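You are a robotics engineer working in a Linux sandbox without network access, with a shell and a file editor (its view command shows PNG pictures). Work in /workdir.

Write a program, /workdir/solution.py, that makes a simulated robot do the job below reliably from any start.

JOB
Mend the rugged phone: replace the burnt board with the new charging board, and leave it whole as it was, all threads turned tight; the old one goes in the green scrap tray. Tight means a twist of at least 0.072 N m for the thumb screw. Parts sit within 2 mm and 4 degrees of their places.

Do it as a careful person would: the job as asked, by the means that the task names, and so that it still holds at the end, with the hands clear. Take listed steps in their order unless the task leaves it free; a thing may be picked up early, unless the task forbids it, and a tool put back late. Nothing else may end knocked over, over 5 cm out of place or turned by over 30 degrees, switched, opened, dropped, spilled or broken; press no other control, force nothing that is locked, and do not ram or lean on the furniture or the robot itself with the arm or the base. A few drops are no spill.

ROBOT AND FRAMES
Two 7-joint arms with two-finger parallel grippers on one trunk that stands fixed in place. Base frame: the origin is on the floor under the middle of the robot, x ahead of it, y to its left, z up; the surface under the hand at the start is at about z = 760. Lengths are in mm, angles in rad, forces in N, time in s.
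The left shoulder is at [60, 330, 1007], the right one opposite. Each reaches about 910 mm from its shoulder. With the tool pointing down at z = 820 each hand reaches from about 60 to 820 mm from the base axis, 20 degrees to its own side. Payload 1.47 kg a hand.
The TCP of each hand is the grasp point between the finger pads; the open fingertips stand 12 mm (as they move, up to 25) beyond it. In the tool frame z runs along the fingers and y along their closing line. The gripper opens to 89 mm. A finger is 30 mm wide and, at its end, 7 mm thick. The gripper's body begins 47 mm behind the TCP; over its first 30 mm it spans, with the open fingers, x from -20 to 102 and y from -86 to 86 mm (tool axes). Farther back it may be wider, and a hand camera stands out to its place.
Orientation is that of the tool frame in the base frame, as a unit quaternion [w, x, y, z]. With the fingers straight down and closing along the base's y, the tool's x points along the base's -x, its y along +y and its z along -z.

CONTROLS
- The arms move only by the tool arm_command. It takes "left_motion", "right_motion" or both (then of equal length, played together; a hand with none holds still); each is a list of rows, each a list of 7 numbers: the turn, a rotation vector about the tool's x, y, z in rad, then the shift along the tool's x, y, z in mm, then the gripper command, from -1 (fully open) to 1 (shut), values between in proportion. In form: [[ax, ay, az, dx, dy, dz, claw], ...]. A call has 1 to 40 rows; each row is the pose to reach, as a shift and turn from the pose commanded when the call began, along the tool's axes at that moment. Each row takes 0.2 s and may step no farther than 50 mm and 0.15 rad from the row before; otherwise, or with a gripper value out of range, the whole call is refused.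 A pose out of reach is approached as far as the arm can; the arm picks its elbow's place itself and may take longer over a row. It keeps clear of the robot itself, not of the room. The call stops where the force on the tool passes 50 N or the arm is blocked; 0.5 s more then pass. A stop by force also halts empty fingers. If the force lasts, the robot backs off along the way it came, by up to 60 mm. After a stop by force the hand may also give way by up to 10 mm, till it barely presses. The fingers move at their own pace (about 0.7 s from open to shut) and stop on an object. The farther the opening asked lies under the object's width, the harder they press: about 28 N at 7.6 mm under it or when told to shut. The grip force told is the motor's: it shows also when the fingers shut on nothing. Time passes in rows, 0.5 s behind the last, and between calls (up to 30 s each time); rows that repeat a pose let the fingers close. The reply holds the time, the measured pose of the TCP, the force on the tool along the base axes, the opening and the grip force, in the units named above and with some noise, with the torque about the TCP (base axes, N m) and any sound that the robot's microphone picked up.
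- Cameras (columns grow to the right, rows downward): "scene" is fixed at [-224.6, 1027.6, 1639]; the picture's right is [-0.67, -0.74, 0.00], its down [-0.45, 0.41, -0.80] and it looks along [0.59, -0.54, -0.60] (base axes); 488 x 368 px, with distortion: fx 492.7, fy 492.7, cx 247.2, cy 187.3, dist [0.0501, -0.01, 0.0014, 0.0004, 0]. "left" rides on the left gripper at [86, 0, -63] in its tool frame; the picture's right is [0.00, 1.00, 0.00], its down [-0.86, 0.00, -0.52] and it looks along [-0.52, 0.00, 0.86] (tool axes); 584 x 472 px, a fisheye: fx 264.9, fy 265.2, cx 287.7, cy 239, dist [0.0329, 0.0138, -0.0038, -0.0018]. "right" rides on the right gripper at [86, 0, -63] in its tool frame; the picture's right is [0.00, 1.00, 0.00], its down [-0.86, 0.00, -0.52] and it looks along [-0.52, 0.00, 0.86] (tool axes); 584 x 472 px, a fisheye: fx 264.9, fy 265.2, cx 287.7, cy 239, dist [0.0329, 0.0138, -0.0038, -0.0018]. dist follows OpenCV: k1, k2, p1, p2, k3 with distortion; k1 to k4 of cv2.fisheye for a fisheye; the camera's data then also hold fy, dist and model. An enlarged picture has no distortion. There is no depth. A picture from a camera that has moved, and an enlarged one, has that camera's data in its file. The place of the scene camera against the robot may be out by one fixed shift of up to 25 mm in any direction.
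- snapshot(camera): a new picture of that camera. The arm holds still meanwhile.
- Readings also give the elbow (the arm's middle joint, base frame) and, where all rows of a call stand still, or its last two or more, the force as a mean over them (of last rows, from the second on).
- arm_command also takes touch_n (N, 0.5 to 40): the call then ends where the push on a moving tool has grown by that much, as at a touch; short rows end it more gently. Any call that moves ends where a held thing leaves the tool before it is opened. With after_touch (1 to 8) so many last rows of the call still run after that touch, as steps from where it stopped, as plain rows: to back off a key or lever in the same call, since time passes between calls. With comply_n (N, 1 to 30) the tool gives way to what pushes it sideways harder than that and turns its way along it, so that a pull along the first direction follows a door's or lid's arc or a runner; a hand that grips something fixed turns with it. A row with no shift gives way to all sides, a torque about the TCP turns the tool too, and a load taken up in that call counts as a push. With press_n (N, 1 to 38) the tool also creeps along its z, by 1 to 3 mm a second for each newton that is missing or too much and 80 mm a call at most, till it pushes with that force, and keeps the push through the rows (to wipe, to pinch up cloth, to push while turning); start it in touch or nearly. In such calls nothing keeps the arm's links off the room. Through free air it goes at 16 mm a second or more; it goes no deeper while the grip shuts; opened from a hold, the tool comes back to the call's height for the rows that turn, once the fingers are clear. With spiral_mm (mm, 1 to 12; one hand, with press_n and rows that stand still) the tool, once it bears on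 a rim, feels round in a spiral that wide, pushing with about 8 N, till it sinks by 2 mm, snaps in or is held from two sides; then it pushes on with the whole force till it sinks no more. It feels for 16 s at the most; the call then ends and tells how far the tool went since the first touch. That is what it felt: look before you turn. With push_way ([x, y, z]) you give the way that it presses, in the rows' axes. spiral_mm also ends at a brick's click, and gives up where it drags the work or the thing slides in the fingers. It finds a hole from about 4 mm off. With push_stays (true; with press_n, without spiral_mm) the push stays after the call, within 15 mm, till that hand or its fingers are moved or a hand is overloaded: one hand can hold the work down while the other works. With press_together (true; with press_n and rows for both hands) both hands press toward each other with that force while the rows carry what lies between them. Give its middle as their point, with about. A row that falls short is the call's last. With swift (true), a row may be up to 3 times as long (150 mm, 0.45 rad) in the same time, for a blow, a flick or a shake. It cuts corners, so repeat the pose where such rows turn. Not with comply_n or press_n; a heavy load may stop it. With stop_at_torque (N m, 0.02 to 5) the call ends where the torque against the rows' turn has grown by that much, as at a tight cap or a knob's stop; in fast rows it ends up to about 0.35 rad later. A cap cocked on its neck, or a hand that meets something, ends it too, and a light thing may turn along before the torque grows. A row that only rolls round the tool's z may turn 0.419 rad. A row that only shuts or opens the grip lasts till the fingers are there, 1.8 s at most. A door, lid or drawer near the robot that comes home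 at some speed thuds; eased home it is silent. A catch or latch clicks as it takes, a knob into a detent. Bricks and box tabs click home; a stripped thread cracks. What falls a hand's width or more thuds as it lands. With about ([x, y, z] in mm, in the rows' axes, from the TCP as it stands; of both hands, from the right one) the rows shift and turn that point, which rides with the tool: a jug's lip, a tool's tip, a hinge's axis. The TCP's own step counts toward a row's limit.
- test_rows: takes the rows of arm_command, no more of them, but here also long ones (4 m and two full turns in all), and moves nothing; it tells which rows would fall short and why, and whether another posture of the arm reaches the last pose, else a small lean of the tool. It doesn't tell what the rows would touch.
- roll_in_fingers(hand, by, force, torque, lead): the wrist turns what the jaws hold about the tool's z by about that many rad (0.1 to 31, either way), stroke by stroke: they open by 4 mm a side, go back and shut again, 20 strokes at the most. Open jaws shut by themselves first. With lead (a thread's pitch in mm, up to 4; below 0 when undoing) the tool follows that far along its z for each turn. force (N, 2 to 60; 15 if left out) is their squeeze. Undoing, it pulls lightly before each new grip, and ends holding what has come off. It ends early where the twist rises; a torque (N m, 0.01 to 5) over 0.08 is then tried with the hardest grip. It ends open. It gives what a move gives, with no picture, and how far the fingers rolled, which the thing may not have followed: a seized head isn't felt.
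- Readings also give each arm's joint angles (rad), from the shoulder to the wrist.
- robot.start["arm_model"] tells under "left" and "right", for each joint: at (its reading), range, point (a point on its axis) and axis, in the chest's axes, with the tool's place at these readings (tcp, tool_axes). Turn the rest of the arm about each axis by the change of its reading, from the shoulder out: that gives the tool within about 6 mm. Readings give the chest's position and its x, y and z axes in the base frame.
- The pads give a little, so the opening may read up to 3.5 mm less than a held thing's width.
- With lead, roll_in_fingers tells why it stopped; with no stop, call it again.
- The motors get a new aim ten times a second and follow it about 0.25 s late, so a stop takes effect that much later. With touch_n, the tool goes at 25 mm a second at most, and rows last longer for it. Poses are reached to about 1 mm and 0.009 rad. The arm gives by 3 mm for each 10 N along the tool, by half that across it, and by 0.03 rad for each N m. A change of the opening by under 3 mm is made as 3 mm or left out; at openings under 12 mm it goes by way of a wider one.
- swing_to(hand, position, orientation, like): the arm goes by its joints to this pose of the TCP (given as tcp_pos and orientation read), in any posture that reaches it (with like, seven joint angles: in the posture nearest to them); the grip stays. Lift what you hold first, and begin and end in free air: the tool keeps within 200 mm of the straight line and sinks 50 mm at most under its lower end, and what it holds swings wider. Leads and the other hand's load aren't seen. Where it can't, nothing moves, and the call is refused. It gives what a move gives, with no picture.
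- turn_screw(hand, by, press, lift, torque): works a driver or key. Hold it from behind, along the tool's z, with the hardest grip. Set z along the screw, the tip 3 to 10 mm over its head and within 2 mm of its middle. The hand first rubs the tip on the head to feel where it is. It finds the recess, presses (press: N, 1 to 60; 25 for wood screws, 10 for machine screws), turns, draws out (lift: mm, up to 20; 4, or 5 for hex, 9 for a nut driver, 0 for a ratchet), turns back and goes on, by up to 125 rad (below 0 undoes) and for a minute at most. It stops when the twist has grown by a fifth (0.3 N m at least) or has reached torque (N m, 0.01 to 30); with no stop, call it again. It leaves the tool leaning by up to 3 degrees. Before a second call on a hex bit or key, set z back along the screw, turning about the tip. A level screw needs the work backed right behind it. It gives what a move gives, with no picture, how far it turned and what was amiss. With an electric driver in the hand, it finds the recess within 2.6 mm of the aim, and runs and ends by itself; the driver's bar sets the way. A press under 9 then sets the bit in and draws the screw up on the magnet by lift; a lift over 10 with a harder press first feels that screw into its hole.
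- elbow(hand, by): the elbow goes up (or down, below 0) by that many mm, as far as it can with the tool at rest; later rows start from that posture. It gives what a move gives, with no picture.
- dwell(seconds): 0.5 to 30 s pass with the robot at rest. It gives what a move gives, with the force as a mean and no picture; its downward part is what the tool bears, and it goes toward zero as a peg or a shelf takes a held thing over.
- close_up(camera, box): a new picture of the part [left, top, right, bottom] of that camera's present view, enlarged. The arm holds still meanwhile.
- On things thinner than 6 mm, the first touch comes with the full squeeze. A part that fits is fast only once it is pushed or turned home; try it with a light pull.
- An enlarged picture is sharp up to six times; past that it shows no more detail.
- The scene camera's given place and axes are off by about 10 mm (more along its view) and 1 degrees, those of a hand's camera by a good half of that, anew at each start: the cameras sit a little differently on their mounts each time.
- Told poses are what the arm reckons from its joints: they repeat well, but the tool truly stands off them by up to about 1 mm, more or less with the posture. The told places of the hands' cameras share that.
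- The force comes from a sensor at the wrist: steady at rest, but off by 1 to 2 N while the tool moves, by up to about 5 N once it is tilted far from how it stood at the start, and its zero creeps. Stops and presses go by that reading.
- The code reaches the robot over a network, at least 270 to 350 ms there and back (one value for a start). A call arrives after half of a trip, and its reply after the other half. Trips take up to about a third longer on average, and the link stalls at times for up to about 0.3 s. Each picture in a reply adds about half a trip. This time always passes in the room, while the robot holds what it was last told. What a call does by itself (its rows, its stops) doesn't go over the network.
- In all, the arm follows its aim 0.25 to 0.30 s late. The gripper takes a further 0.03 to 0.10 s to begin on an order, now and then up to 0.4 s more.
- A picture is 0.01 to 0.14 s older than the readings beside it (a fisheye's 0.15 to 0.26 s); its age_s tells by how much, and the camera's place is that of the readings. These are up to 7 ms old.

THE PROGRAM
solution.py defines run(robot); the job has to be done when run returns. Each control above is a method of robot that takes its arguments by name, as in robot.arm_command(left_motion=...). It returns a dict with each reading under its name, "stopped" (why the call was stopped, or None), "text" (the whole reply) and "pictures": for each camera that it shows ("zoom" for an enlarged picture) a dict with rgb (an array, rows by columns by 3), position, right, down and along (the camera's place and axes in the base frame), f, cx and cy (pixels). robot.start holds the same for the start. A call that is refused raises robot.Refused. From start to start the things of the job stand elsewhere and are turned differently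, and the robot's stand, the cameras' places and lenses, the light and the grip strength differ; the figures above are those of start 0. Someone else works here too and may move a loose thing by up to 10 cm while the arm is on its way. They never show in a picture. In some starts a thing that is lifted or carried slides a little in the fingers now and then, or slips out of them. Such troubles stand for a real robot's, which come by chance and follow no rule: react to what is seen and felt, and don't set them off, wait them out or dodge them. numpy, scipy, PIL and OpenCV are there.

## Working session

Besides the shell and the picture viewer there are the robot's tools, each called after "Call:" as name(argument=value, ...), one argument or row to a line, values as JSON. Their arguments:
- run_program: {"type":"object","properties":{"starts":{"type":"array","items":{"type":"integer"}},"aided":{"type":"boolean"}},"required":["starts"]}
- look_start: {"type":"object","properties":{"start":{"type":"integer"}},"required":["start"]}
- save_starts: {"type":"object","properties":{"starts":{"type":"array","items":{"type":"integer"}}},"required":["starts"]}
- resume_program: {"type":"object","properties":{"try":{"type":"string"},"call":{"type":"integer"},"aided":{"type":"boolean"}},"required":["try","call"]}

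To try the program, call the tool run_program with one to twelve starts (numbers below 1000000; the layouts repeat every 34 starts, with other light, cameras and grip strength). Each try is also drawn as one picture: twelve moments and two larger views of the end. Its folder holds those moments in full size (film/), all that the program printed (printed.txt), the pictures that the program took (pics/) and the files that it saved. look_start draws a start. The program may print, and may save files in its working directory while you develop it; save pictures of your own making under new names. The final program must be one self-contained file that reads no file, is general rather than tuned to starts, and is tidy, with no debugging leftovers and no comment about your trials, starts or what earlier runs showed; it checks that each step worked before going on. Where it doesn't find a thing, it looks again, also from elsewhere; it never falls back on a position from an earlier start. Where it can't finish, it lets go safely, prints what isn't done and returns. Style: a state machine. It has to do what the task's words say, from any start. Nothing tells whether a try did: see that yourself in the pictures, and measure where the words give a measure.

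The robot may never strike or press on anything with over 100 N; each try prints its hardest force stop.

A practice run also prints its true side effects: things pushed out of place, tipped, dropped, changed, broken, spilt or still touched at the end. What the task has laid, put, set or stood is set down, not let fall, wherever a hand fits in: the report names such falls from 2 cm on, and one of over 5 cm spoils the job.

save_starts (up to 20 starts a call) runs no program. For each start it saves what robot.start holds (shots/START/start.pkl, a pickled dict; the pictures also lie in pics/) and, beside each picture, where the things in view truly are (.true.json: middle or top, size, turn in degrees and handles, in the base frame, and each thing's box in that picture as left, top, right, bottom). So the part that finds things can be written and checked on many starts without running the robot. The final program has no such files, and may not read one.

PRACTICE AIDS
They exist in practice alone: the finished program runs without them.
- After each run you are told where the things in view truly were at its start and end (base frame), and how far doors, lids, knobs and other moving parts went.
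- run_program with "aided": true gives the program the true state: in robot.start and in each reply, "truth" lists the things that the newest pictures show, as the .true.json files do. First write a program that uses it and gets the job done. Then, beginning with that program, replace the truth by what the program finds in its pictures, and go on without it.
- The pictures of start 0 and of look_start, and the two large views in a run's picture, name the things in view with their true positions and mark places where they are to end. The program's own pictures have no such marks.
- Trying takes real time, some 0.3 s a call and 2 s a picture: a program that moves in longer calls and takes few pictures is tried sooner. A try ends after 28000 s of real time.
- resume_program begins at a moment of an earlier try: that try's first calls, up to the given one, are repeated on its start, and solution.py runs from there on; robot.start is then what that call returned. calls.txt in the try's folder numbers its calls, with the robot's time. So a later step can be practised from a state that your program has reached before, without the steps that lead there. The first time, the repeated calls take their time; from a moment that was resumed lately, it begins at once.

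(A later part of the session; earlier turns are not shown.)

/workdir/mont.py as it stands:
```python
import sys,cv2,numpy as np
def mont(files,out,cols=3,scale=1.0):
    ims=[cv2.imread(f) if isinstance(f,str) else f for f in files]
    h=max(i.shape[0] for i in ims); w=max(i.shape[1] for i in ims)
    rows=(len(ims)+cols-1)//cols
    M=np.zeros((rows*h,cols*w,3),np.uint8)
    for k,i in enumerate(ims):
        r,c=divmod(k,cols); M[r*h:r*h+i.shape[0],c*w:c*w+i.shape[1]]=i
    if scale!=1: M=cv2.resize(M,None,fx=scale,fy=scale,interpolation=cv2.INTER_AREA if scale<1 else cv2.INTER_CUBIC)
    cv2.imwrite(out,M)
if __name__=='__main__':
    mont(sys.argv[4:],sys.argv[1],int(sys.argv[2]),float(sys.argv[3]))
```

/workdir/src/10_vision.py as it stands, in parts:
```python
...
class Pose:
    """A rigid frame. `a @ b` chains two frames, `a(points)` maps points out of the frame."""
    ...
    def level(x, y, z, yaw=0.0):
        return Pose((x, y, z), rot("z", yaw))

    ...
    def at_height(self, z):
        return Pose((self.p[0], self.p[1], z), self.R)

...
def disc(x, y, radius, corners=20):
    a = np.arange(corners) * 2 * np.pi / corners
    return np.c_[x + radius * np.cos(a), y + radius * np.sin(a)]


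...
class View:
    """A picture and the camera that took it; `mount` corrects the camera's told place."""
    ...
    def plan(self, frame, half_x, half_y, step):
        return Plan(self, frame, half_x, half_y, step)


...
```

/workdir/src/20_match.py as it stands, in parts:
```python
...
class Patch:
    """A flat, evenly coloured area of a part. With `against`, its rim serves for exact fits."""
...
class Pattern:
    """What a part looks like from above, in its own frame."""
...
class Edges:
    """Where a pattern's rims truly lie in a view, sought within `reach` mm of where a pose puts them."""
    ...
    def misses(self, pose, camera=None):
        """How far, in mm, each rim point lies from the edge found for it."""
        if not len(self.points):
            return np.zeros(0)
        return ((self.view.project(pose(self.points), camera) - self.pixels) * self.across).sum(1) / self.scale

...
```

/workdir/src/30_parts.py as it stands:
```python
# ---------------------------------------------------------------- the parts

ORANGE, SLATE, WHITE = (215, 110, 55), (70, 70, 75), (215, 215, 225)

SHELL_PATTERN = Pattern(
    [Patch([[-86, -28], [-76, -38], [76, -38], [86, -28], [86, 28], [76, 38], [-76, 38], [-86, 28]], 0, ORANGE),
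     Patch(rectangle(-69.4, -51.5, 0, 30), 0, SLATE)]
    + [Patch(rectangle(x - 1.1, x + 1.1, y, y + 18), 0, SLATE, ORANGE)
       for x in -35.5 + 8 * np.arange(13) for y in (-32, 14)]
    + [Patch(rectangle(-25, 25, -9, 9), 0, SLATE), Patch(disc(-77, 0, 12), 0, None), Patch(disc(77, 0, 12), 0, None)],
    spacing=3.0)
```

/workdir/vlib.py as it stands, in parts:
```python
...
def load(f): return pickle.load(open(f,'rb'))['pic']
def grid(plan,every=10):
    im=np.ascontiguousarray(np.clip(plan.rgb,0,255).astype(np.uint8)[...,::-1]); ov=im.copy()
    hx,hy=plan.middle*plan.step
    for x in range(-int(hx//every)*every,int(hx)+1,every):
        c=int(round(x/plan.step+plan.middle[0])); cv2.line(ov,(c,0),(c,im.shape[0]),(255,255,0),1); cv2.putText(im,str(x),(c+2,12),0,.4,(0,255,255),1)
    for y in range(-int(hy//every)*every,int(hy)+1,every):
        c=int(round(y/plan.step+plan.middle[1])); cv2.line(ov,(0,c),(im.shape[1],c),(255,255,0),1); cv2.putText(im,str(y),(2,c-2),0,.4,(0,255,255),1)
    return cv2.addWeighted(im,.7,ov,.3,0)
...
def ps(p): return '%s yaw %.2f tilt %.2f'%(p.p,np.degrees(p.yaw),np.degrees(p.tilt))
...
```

```bash
cd /workdir; python3 -c "
import pickle
print(pickle.load(open('runs/009_start0/r0z.pkl','rb'))['rep'].keys(), pickle.load(open('runs/009_start0/r0z.pkl','rb'))['rep']['text'])
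print(pickle.load(open('runs/008_start0/brd1.pkl','rb'))['rep'].keys())"
python3 - <<'E'
s=open('/workdir/vlib.py').read()
a=s.index('def lv('); b=s.index('def ps(')
s=s[:a]+'''NOM=Pose((86,0,-63),np.column_stack([[0,1,0],[-.8549,0,-.5188],[-.5188,0,.8549]]))
def lv(f,h=None,mount=None,w=88.8):
    v=View(load(f),mount,None,w); v.tool=v.told@NOM.inv(); return v
'''+s[b:]
open('/workdir/vlib.py','w').write(s)
E
python3 t2.py
```

```text
dict_keys(['stopped', 'text', '1.99 times; it has an f, cx and cy of its own', 'truth']) 1.99 times; it has an f, cx and cy of its own
dict_keys(['stopped', 'text', 'taken', 'truth'])
start 0 [541.  -2. 795.] -64.0
   r0z [0.86 0.84 0.81] [540.42  -6.12 801.89] yaw -64.24 tilt 0.65 0.87 0.14
   r1z [0.88 0.86 0.83] [539.17  -1.47 800.82] yaw -64.28 tilt 0.80 0.87 0.15
   r2z [0.9  0.89 0.87] [543.27   0.43 801.2 ] yaw -64.36 tilt 0.91 1.0 0.13
   l0z [0.89 0.86 0.8 ] [551.66  -6.72 789.14] yaw -64.02 tilt 0.89 1.0 0.12
  mount [ 1.21 -0.99  5.64] [0.35 0.65 0.29] pose [542.02  -2.65 795.  ] yaw -64.23 tilt 0.00 0.18274584739881933
      [541.5   -2.65 795.72] yaw -64.15 tilt 0.23 0.87
      [542.03  -2.78 795.  ] yaw -64.20 tilt 0.02 0.87
      [542.07  -2.66 795.14] yaw -64.28 tilt 0.16 1.0
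  left [  2.22  -1.13 -10.57] [ 0.92 -0.13  0.15] 0.11662059512802103
start 17 [ 582. -161.  795.] -62.0
   r0z [0.9  0.85 0.82] [ 593.04 -162.54  792.07] yaw -62.26 tilt 0.44 0.98 0.08
   r1z [0.91 0.87 0.84] [ 579.93 -172.82  791.27] yaw -62.23 tilt 0.80 1.0 0.08
   r2z [0.93 0.88 0.86] [ 569.27 -159.27  791.02] yaw -62.26 tilt 0.74 1.0 0.07
   l0z [0.93 0.87 0.86] [ 588.35 -163.8   790.06] yaw -62.23 tilt 0.76 1.0 0.09
  mount [ 1.9  -6.75 -9.21] [ 0.46 -0.08  0.55] pose [ 581.42 -161.19  795.  ] yaw -62.82 tilt 0.00 0.1308628810321456
      [ 581.08 -161.25  795.31] yaw -62.78 tilt 0.12 0.98
      [ 581.53 -161.19  794.96] yaw -62.75 tilt 0.31 1.0
      [ 581.32 -161.16  794.8 ] yaw -62.78 tilt 0.25 1.0
  left [-1.06 -1.74 -8.46] [0.27 0.12 0.82] 0.12160568373757438
start 21 [ 718. -281.  795.] -99.0
   r0z [0.87 0.82 0.78] [ 711.24 -279.01  792.4 ] yaw -98.54 tilt 0.60 0.94 0.08
   r1z [0.92 0.85 0.85] [ 720.11 -276.57  792.85] yaw -98.49 tilt 0.48 0.64 0.09
   r2z [0.93 0.88 0.84] [ 723.01 -284.69  793.28] yaw -98.49 tilt 0.39 0.92 0.08
   l0z [0.9  0.85 0.85] [ 711.84 -283.58  796.77] yaw -99.17 tilt 0.43 0.66 0.1
  mount [-2.61  4.29  0.84] [-0.59 -0.07  0.07] pose [ 717.31 -281.93  795.  ] yaw -98.63 tilt 0.00 0.24026898897606436
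      [ 717.12 -281.92  795.21] yaw -98.63 tilt 0.21 0.94
      [ 717.35 -282.04  795.13] yaw -98.58 tilt 0.11 0.64
      [ 717.39 -281.94  795.34] yaw -98.58 tilt 0.22 0.92
  left [ 1.22 -0.61  3.39] [-0.44  0.55 -0.25] 0.23378208086685673
start 2 [623.   0. 795.] -110.0
   r0z [0.92 0.9  0.87] [622.03   0.69 795.93] yaw -110.21 tilt 0.14 0.98 0.08
   r1z [0.92 0.88 0.83] [624.11   1.05 795.74] yaw -110.27 tilt 0.31 0.99 0.08
   r2z [0.96 0.93 0.89] [624.45  -1.23 795.79] yaw -110.21 tilt 0.15 1.0 0.07
   l0z [0.85 0.81 0.79] [618.6   -2.53 783.66] yaw -109.94 tilt 0.83 0.98 0.09
  mount [-1.32  0.76  1.24] [ 0.07  0.12 -0.33] pose [623.13  -0.03 795.  ] yaw -109.85 tilt 0.00 0.12134874666119629
      [623.1   -0.02 795.09] yaw -109.87 tilt 0.13 0.98
      [623.1   -0.06 794.97] yaw -109.92 tilt 0.36 0.98
      [623.19  -0.07 795.08] yaw -109.86 tilt 0.15 1.0
  left [ 2.8   5.6  -8.05] [-0.74  0.1  -0.06] 0.12916607482342743
```

```bash
cd /workdir
cat > t3.py <<'E'
from vlib import *
M=pickle.load(open('mounts.pkl','rb'))
P=SHELL_PATTERN
for s in (0,17,21,2):
  for n in ('r0z','r1z','r2z'):
    v=lv(f'runs/009_start{s}/{n}.pkl','right',Pose(*M[s]['right']))
    p,a=fit([v],P,Pose(*M[s]['pose']),FREE)
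    e=Edges(v,P,p,.8); m=e.misses(p); N=P.normals[e.used]; Q=e.points
    out=[]
    for nn in ((1,0),(-1,0)):
        k=(N[:,:2]@nn>.9)&(abs(m)<.6); out.append(np.median(m[k]))
    for sg in (-1,1):
      for nn in ((0,1),(0,-1)):
        k=(N[:,:2]@nn>.9)&(abs(m)<.9)&(Q[:,1]*sg>0); out.append(np.median(m[k]))
    print(s,n,np.array(out))
m=Pose(*M[0]['right']); F=Pose(*M[0]['pose'])
a=grid(lv('runs/009_start0/r2z.pkl','right',m).plan(F,95,45,.15))
b=grid(lv('runs/009_start0/r1z.pkl','right',m).plan(F.at_height(805),95,20,.15))
cv2.imwrite('v/a.png',np.vstack([a,b]))
E
python3 t3.py
```

```text
0 r0z [-0.12 -0.21 -0.11 -0.02 -0.   -0.07]
0 r1z [-0.07 -0.31 -0.04 -0.01  0.03  0.02]
0 r2z [-0.15 -0.12 -0.03  0.01  0.04  0.  ]
17 r0z [-0.1  -0.12 -0.04 -0.01 -0.01 -0.01]
17 r1z [-0.09 -0.2   0.01  0.01  0.07  0.08]
17 r2z [-0.08 -0.08  0.01  0.01  0.08  0.07]
21 r0z [-0.17 -0.13 -0.15 -0.08 -0.01 -0.17]
21 r1z [-0.05 -0.44 -0.    0.01 -0.02 -0.05]
21 r2z [-0.14 -0.17 -0.13 -0.02  0.03 -0.02]
2 r0z [-0.09 -0.08 -0.02 -0.04  0.01  0.05]
2 r1z [-0.09 -0.17  0.1   0.06  0.02  0.04]
2 r2z [-0.07 -0.07  0.03  0.03  0.07  0.09]
```

View /workdir/v/a.png

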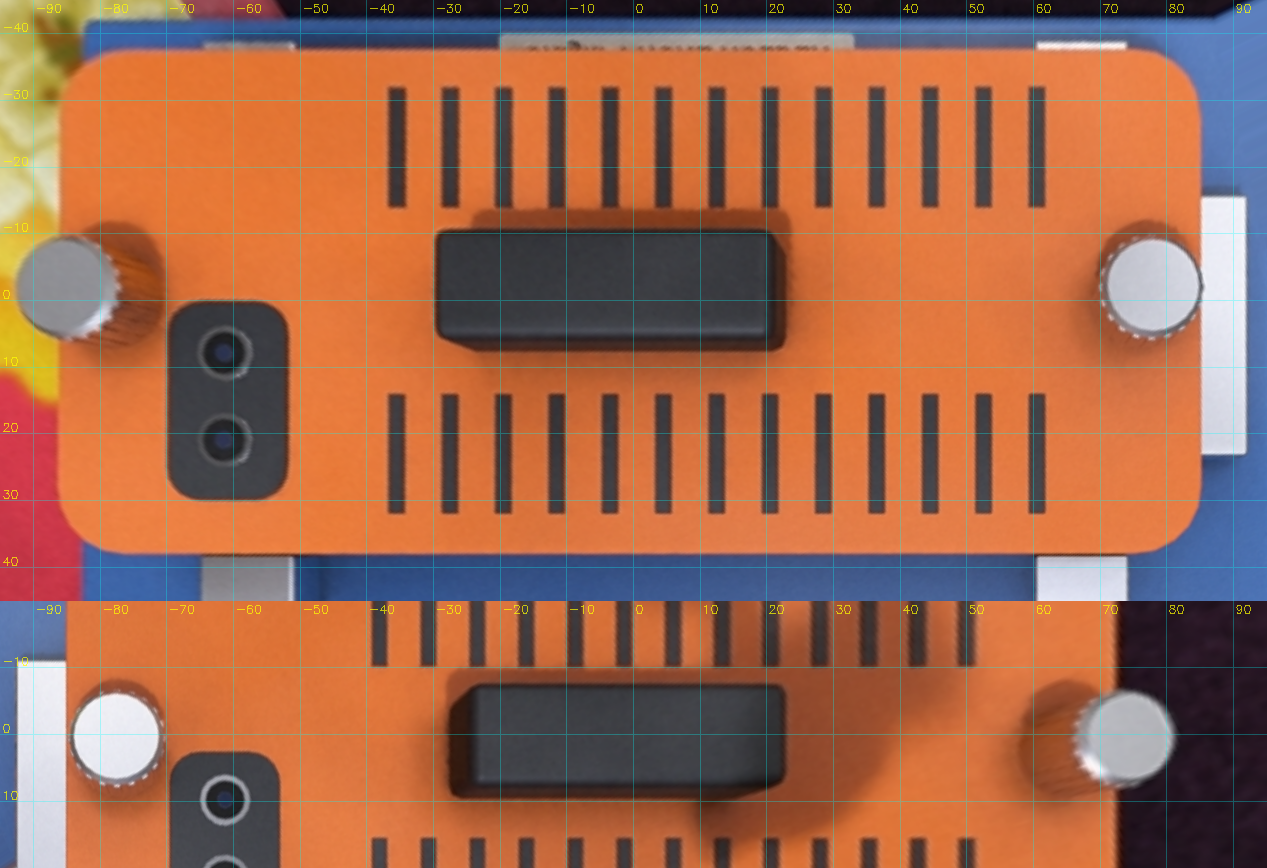

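```bash
cd /workdir
sed -i 's/x - 1.1, x + 1.1, y, y + 18), 0,/x - 1.22, x + 1.22, y, y + 18), 0.3,/; s/-35.5 + 8/-35 + 8/; s/rectangle(-69.4, -51.5, 0, 30)/rectangle(-69.2, -51.2, 0, 30)/' src/30_parts.py
sed -i 's/795/797/g' t2.py; python3 t2.py | grep -E "start|mount|left"
cat > t4.py <<'E'
from vlib import *
M=pickle.load(open('mounts.pkl','rb'))
m=Pose(*M[0]['right']); F=Pose(*M[0]['pose'])
ims=[]
for n in ('brd1z','brd2z','brd3z','brd4z'):
    v=lv(f'runs/008_start0/{n}.pkl','right',m); print(n,F.inv()(v.camera.p)+[0,0,797-784])
    g=(F@Pose((50,0,0))).at_height(784)
    ims.append(grid(v.plan(g,35,35,.09),5))
mont(ims,'v/a.png',2)
E
python3 t4.py
```

```text
start 0 [541.  -2. 797.] -64.0
  mount [1.1  0.13 3.62] [0.33 0.69 0.26] pose [541.8   -2.18 797.  ] yaw -64.19 tilt 0.00 0.07665119868056286
  left [  2.25   0.11 -12.59] [ 0.93 -0.14  0.11] 0.02531300358676873
start 17 [ 582. -161.  797.] -62.0
  mount [  2.05  -5.5  -11.18] [ 0.48 -0.12  0.6 ] pose [ 581.2  -160.78  797.  ] yaw -62.87 tilt 0.00 0.045183052060698725
  left [ -0.95  -0.36 -10.35] [0.27 0.08 0.86] 0.03326858021956222
start 21 [ 718. -281.  797.] -99.0
  mount [-2.55  5.52 -1.18] [-0.57 -0.09  0.06] pose [ 717.4  -281.44  797.  ] yaw -98.62 tilt 0.00 0.12969914724837409
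  left [0.89 1.29 1.97] [-0.43  0.55 -0.25] 0.11626257662305381
start 2 [623.   0. 797.] -110.0
  mount [-1.34  1.9  -0.75] [ 0.06  0.13 -0.32] pose [623.31   0.44 797.  ] yaw -109.85 tilt 0.00 0.05138822667950734
  left [  2.81   6.8  -10.06] [-0.74  0.09 -0.05] 0.01770723140416395
brd1z [-47.36   0.54 134.48]
brd2z [ 46.99 -84.29 134.67]
brd3z [ 60.92  84.42 134.57]
brd4z [144.65  -1.15 133.98]
```

View /workdir/v/a.png

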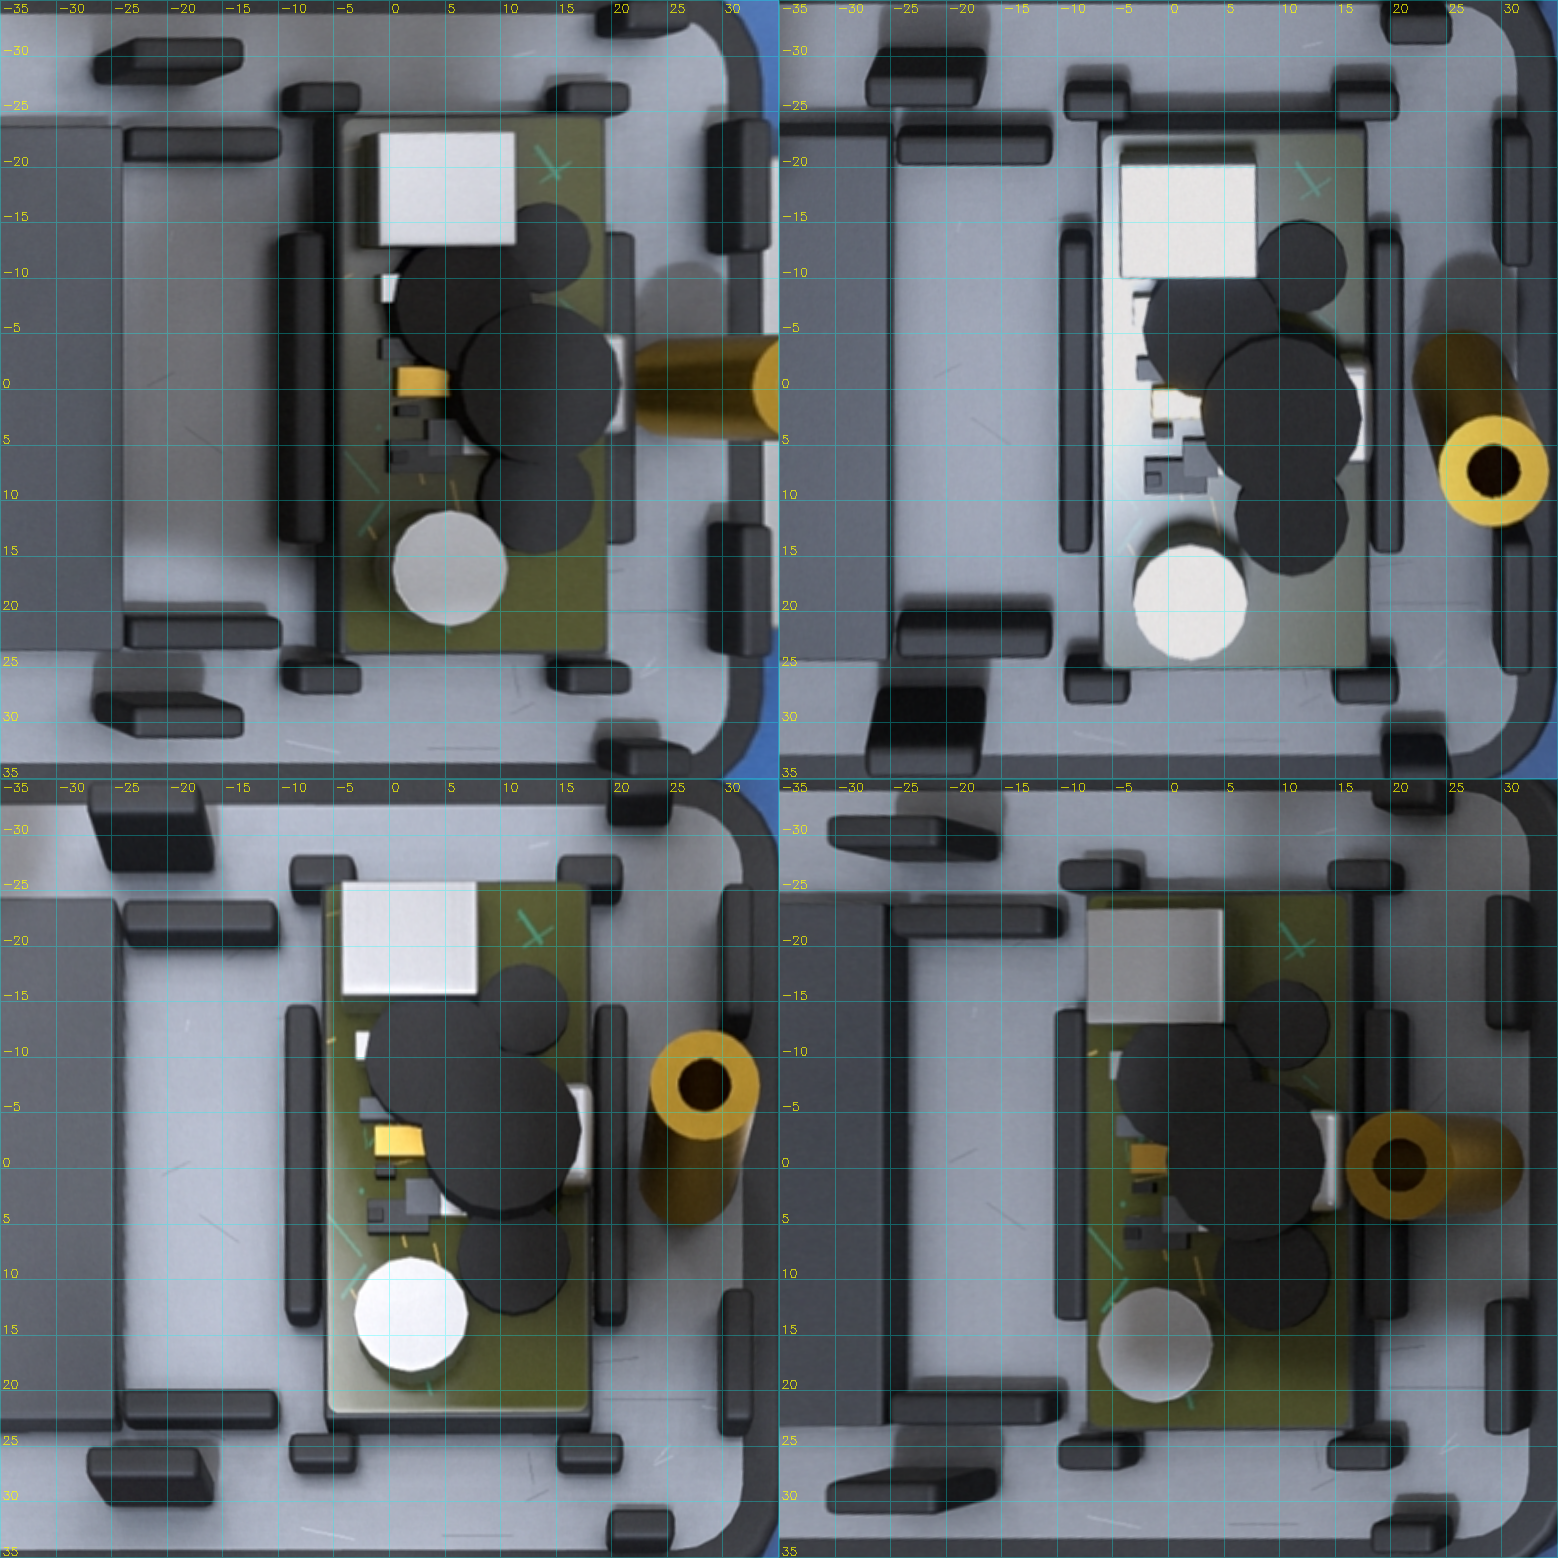

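```bash
cd /workdir
cat > t5.py <<'E'
from vlib import *
M=pickle.load(open('mounts.pkl','rb'))
for s in (0,17,21,2):
    m=Pose(*M[s]['right']); F=Pose(*M[s]['pose'])
    V=[lv(f'runs/009_start{s}/{n}.pkl','right',m) for n in('r0z','r1z','r2z')]
    P=Pattern([Patch(disc(0,0,6.1),0,(200,200,210),(200,110,60))],1)
    print(s,[F.inv()(fit(V,P,F@Pose((u,0,8.5)),(9,9,9,1e-4,1e-4,1e-4))[0].p) for u in(-77,77)])
m=Pose(*M[0]['right']); F=Pose(*M[0]['pose'])
B=1.7
a=grid(lv('runs/008_start0/spk_up.pkl','right',m).plan(F.at_height(783+B),90,40,.15),10)
a2=grid(lv('runs/007_start0/in0_c.pkl','right',m).plan(F.at_height(783+B),90,40,.15),10)
b=grid(lv('runs/007_start0/in0_all.pkl','right',m).plan(F.at_height(793+B),90,35,.15),10)
c=grid(lv('runs/008_start0/spk1z.pkl','right',m).plan((F@Pose((48,0,0))).at_height(793+B),30,30,.1),5)
d=grid(lv('runs/009_start0/lbz.pkl','left',Pose(*M[0]['left'])).plan(Pose.level(676,279,774.5+B,np.radians(-82)),30,30,.1),5)
cd=np.zeros((c.shape[0],a.shape[1]+1,3),np.uint8); cd[:,:601]=c; cd[:,601:1202]=d
cv2.imwrite('v/a.png',np.vstack([a2,b,cd[:,:a.shape[1]]]))
E
python3 t5.py
```

```text
0 [array([-77.23,  -0.21,  10.15]), array([76.33, -0.04,  9.8 ])]
17 [array([-77.26,  -0.07,  10.  ]), array([76.61, -0.2 ,  9.76])]
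21 [array([-76.93,  -0.  ,   9.87]), array([76.56, -0.21,  9.5 ])]
2 [array([-77.55,   0.15,   9.5 ]), array([76.69, -0.03,  9.75])]
```

View /workdir/v/a.png

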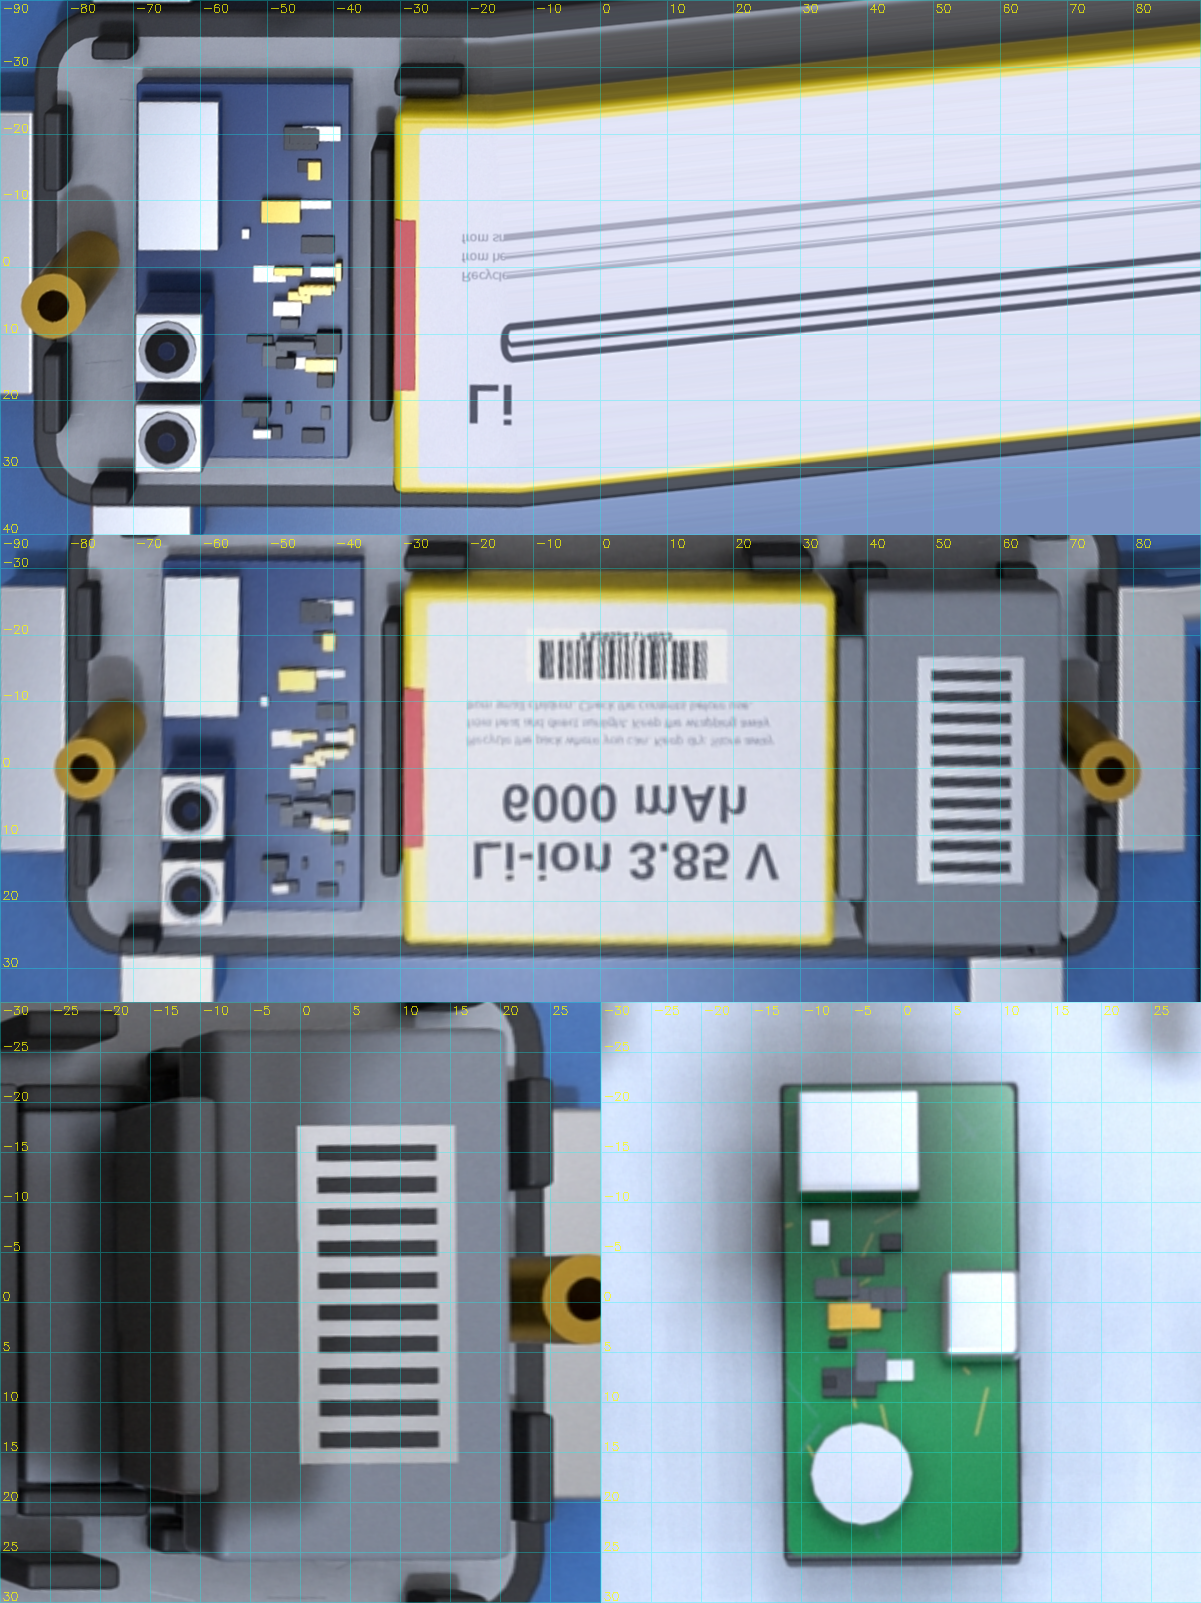

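```bash
cd /workdir && ls && ls runs && cat xlib.py
```

```text
mont.py
mounts.pkl
ortho_all.py
pics
runs
shots
solution.py
src
start0
summ.py
t1.py
t2.py
t3.py
t4.py
t5.py
v
vlib.py
x1.py
x2.py
x3.py
x4.py
x5.py
x6.py
x7.py
xlib.py
003_start0
004_start0
005_start0
006_start0
007_start0
008_start0
009_start0
009_start17
009_start2
009_start21
import numpy as np, cv2, pickle
from scipy.spatial.transform import Rotation as Rot
def log(*a): print(*a,file=open('log.txt','a'))
def Rq(q): return Rot.from_quat([q[1],q[2],q[3],q[0]]).as_matrix()
def down(yaw):
    # tool down; yaw 0: closing along base y, tool x = -base x
    return Rot.from_euler('z',yaw).as_matrix()@np.diag([-1.,1,-1])
def claw(w): return float(np.clip(1-2*w/88.8,-1,1))
class Bot:
    def __init__(s,robot):
        s.r=robot; s.last=robot.start; s.g={'left':-1.,'right':-1.}; s.n=0
        s.cmd={h:s.pose(h) for h in s.g}
        for h in s.g:
            if s.last[h+'_finger_force']>5: s.g[h]=1.
            else: s.g[h]=claw(s.last[h+'_width'])
    def pose(s,h): return np.array(s.last[h+'_tcp_pos'],float),Rq(s.last[h+'_orientation'])
    def note(s,tag,h,rep):
        s.last=rep
        log(tag,h,'t',rep['time_s'],rep[h+'_tcp_pos'],'F',rep[h+'_ft_force'],'M',rep[h+'_moment'],'w',rep[h+'_width'],rep[h+'_finger_force'],'stop:',rep['stopped'], {k:v for k,v in rep.items() if 'sound' in k or 'heard' in k})
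        return rep
    def move(s,h,p=None,R=None,g=None,step=40.,hold=0,**kw):
        p0,R0=s.cmd[h]
        p=p0 if p is None else np.array(p,float); R=R0 if R is None else R
        if g is not None: s.g[h]=g
        d=R0.T@(p-p0); rv=Rot.from_matrix(R0.T@R).as_rotvec()
        n=int(max(1,np.ceil(np.linalg.norm(d)/step),np.ceil(np.linalg.norm(rv)/0.14)))
        n=min(n,40-hold)
        rows=[[*(rv*k/n),*(d*k/n),s.g[h]] for k in range(1,n+1)]
        rows+= [rows[-1]]*hold
        rows=[[float(v) for v in r] for r in rows]
        rep=s.note('move%s'%np.round(p,1),h,s.r.arm_command(**{h+'_motion':rows},**kw))
        if rep['stopped']:
            pm,Rm=s.pose(h)
            if 'line' in rep['stopped'] and np.linalg.norm(d)>0.1:
                t=(pm-p0)@(p-p0)/(d@d); s.cmd[h]=(p0+t*(p-p0),R0@Rot.from_rotvec(rv*t).as_matrix())
            else: s.cmd[h]=(pm,Rm)
        else: s.cmd[h]=(p,R)
        return rep
    def spin(s,h,by,pre=0,dz=0,**kw):
        n=int(np.ceil(abs(by)/0.41))
        rows=[[0,0,0,0,0,0,s.g[h]]]*pre+[[0,0,float(by*k/n),0,0,float(dz*k/n),s.g[h]] for k in range(1,n+1)]
        rep=s.note('spin %.2f'%by,h,s.r.arm_command(**{h+'_motion':rows},**kw))
        p0,R0=s.cmd[h]; s.cmd[h]=(p0+R0[:,2]*dz,R0@Rot.from_euler('z',by).as_matrix())
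        if rep['stopped']: s.cmd[h]=s.pose(h)
        log('    j',rep[h+'_joint angles'],rep[h+'_orientation'])
        return rep
    def grip(s,h,w,n=4):
        s.g[h]=claw(w)
        return s.note('grip',h,s.r.arm_command(**{h+'_motion':[[0,0,0,0,0,0,s.g[h]]]*n}))
    def keep(s,name,pic,rep=None):
        pickle.dump({'pic':pic,'rep':{k:v for k,v in (rep or s.last).items() if k!='pictures'}},open(name+'.pkl','wb'))
        cv2.imwrite(name+'.png',pic['rgb'][...,::-1])
    def snap(s,cam,name):
        rep=s.r.snapshot(camera=cam); s.keep(name,rep['pictures'][cam],rep); return rep['pictures'][cam]
    def zoom(s,cam,box,name):
        rep=s.r.close_up(camera=cam,box=[int(v) for v in box]); s.keep(name,rep['pictures']['zoom'],rep); return rep['pictures']['zoom']
def project(pic,P):
    P=np.atleast_2d(np.array(P,float))-pic['position']
    x,y,z=P@pic['right'],P@pic['down'],P@pic['along']
    fy=pic.get('fy',pic['f'])
    if pic.get('model')=='fisheye':
        r=np.hypot(x,y)+1e-9; t=np.arctan2(r,z); k=pic['dist']
        td=t*(1+k[0]*t**2+k[1]*t**4+k[2]*t**6+k[3]*t**8)
        u,v=x/r*td,y/r*td
    else:
        u,v=x/z,y/z
        if pic.get('model')=='radial':
            k=pic['dist']; r2=u*u+v*v; s=1+k[0]*r2+k[1]*r2**2
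            u,v=u*s+2*k[2]*u*v+k[3]*(r2+2*u*u),v*s+k[2]*(r2+2*v*v)+2*k[3]*u*v
    return np.c_[pic['cx']+pic['f']*u,pic['cy']+fy*v]
def thing(rep,name):
    t=rep['truth']; t=t['things'] if isinstance(t,dict) else t
    return [x for x in t if x['name']==name]
def boxaround(pic,P,half):
    u,v=project(pic,P)[0]
    u=np.clip(u,half,pic['rgb'].shape[1]-half); v=np.clip(v,half*.8,pic['rgb'].shape[0]-half*.8)
    return [u-half,v-half*.8,u+half,v+half*.8]
def tell(robot,names,cam='right'):
    rep=robot.snapshot(camera=cam)
    for n in names:
        for t in thing(rep,n): log('   TRUE',n,t.get('centre'),t.get('size'),t.get('yaw'),t.get('tilt'),t.get('foot_top_z'))
    return rep
def extra(rep): print('   ',{k:v for k,v in rep.items() if not (k.startswith(('left','right','chest')) or k in('pictures','truth','text','time_s'))})
SH={'left':np.array([60,330,1007.]),'right':np.array([60,-330,1007.])}
def stretch(h,p,R):
    d=SH[h]-(p-246.7*R[:,2]); a=d@R[:,2]
    return np.hypot(a,np.linalg.norm(d-a*R[:,2])-76)
def pitched(yaw,t): return down(yaw)@Rot.from_euler('y',t).as_matrix()
def lookpose(T,R,D):
    cam=T-D*(R@np.array([-.5189,0,.8548])); return cam-R@np.array([86,0,-63.])
```

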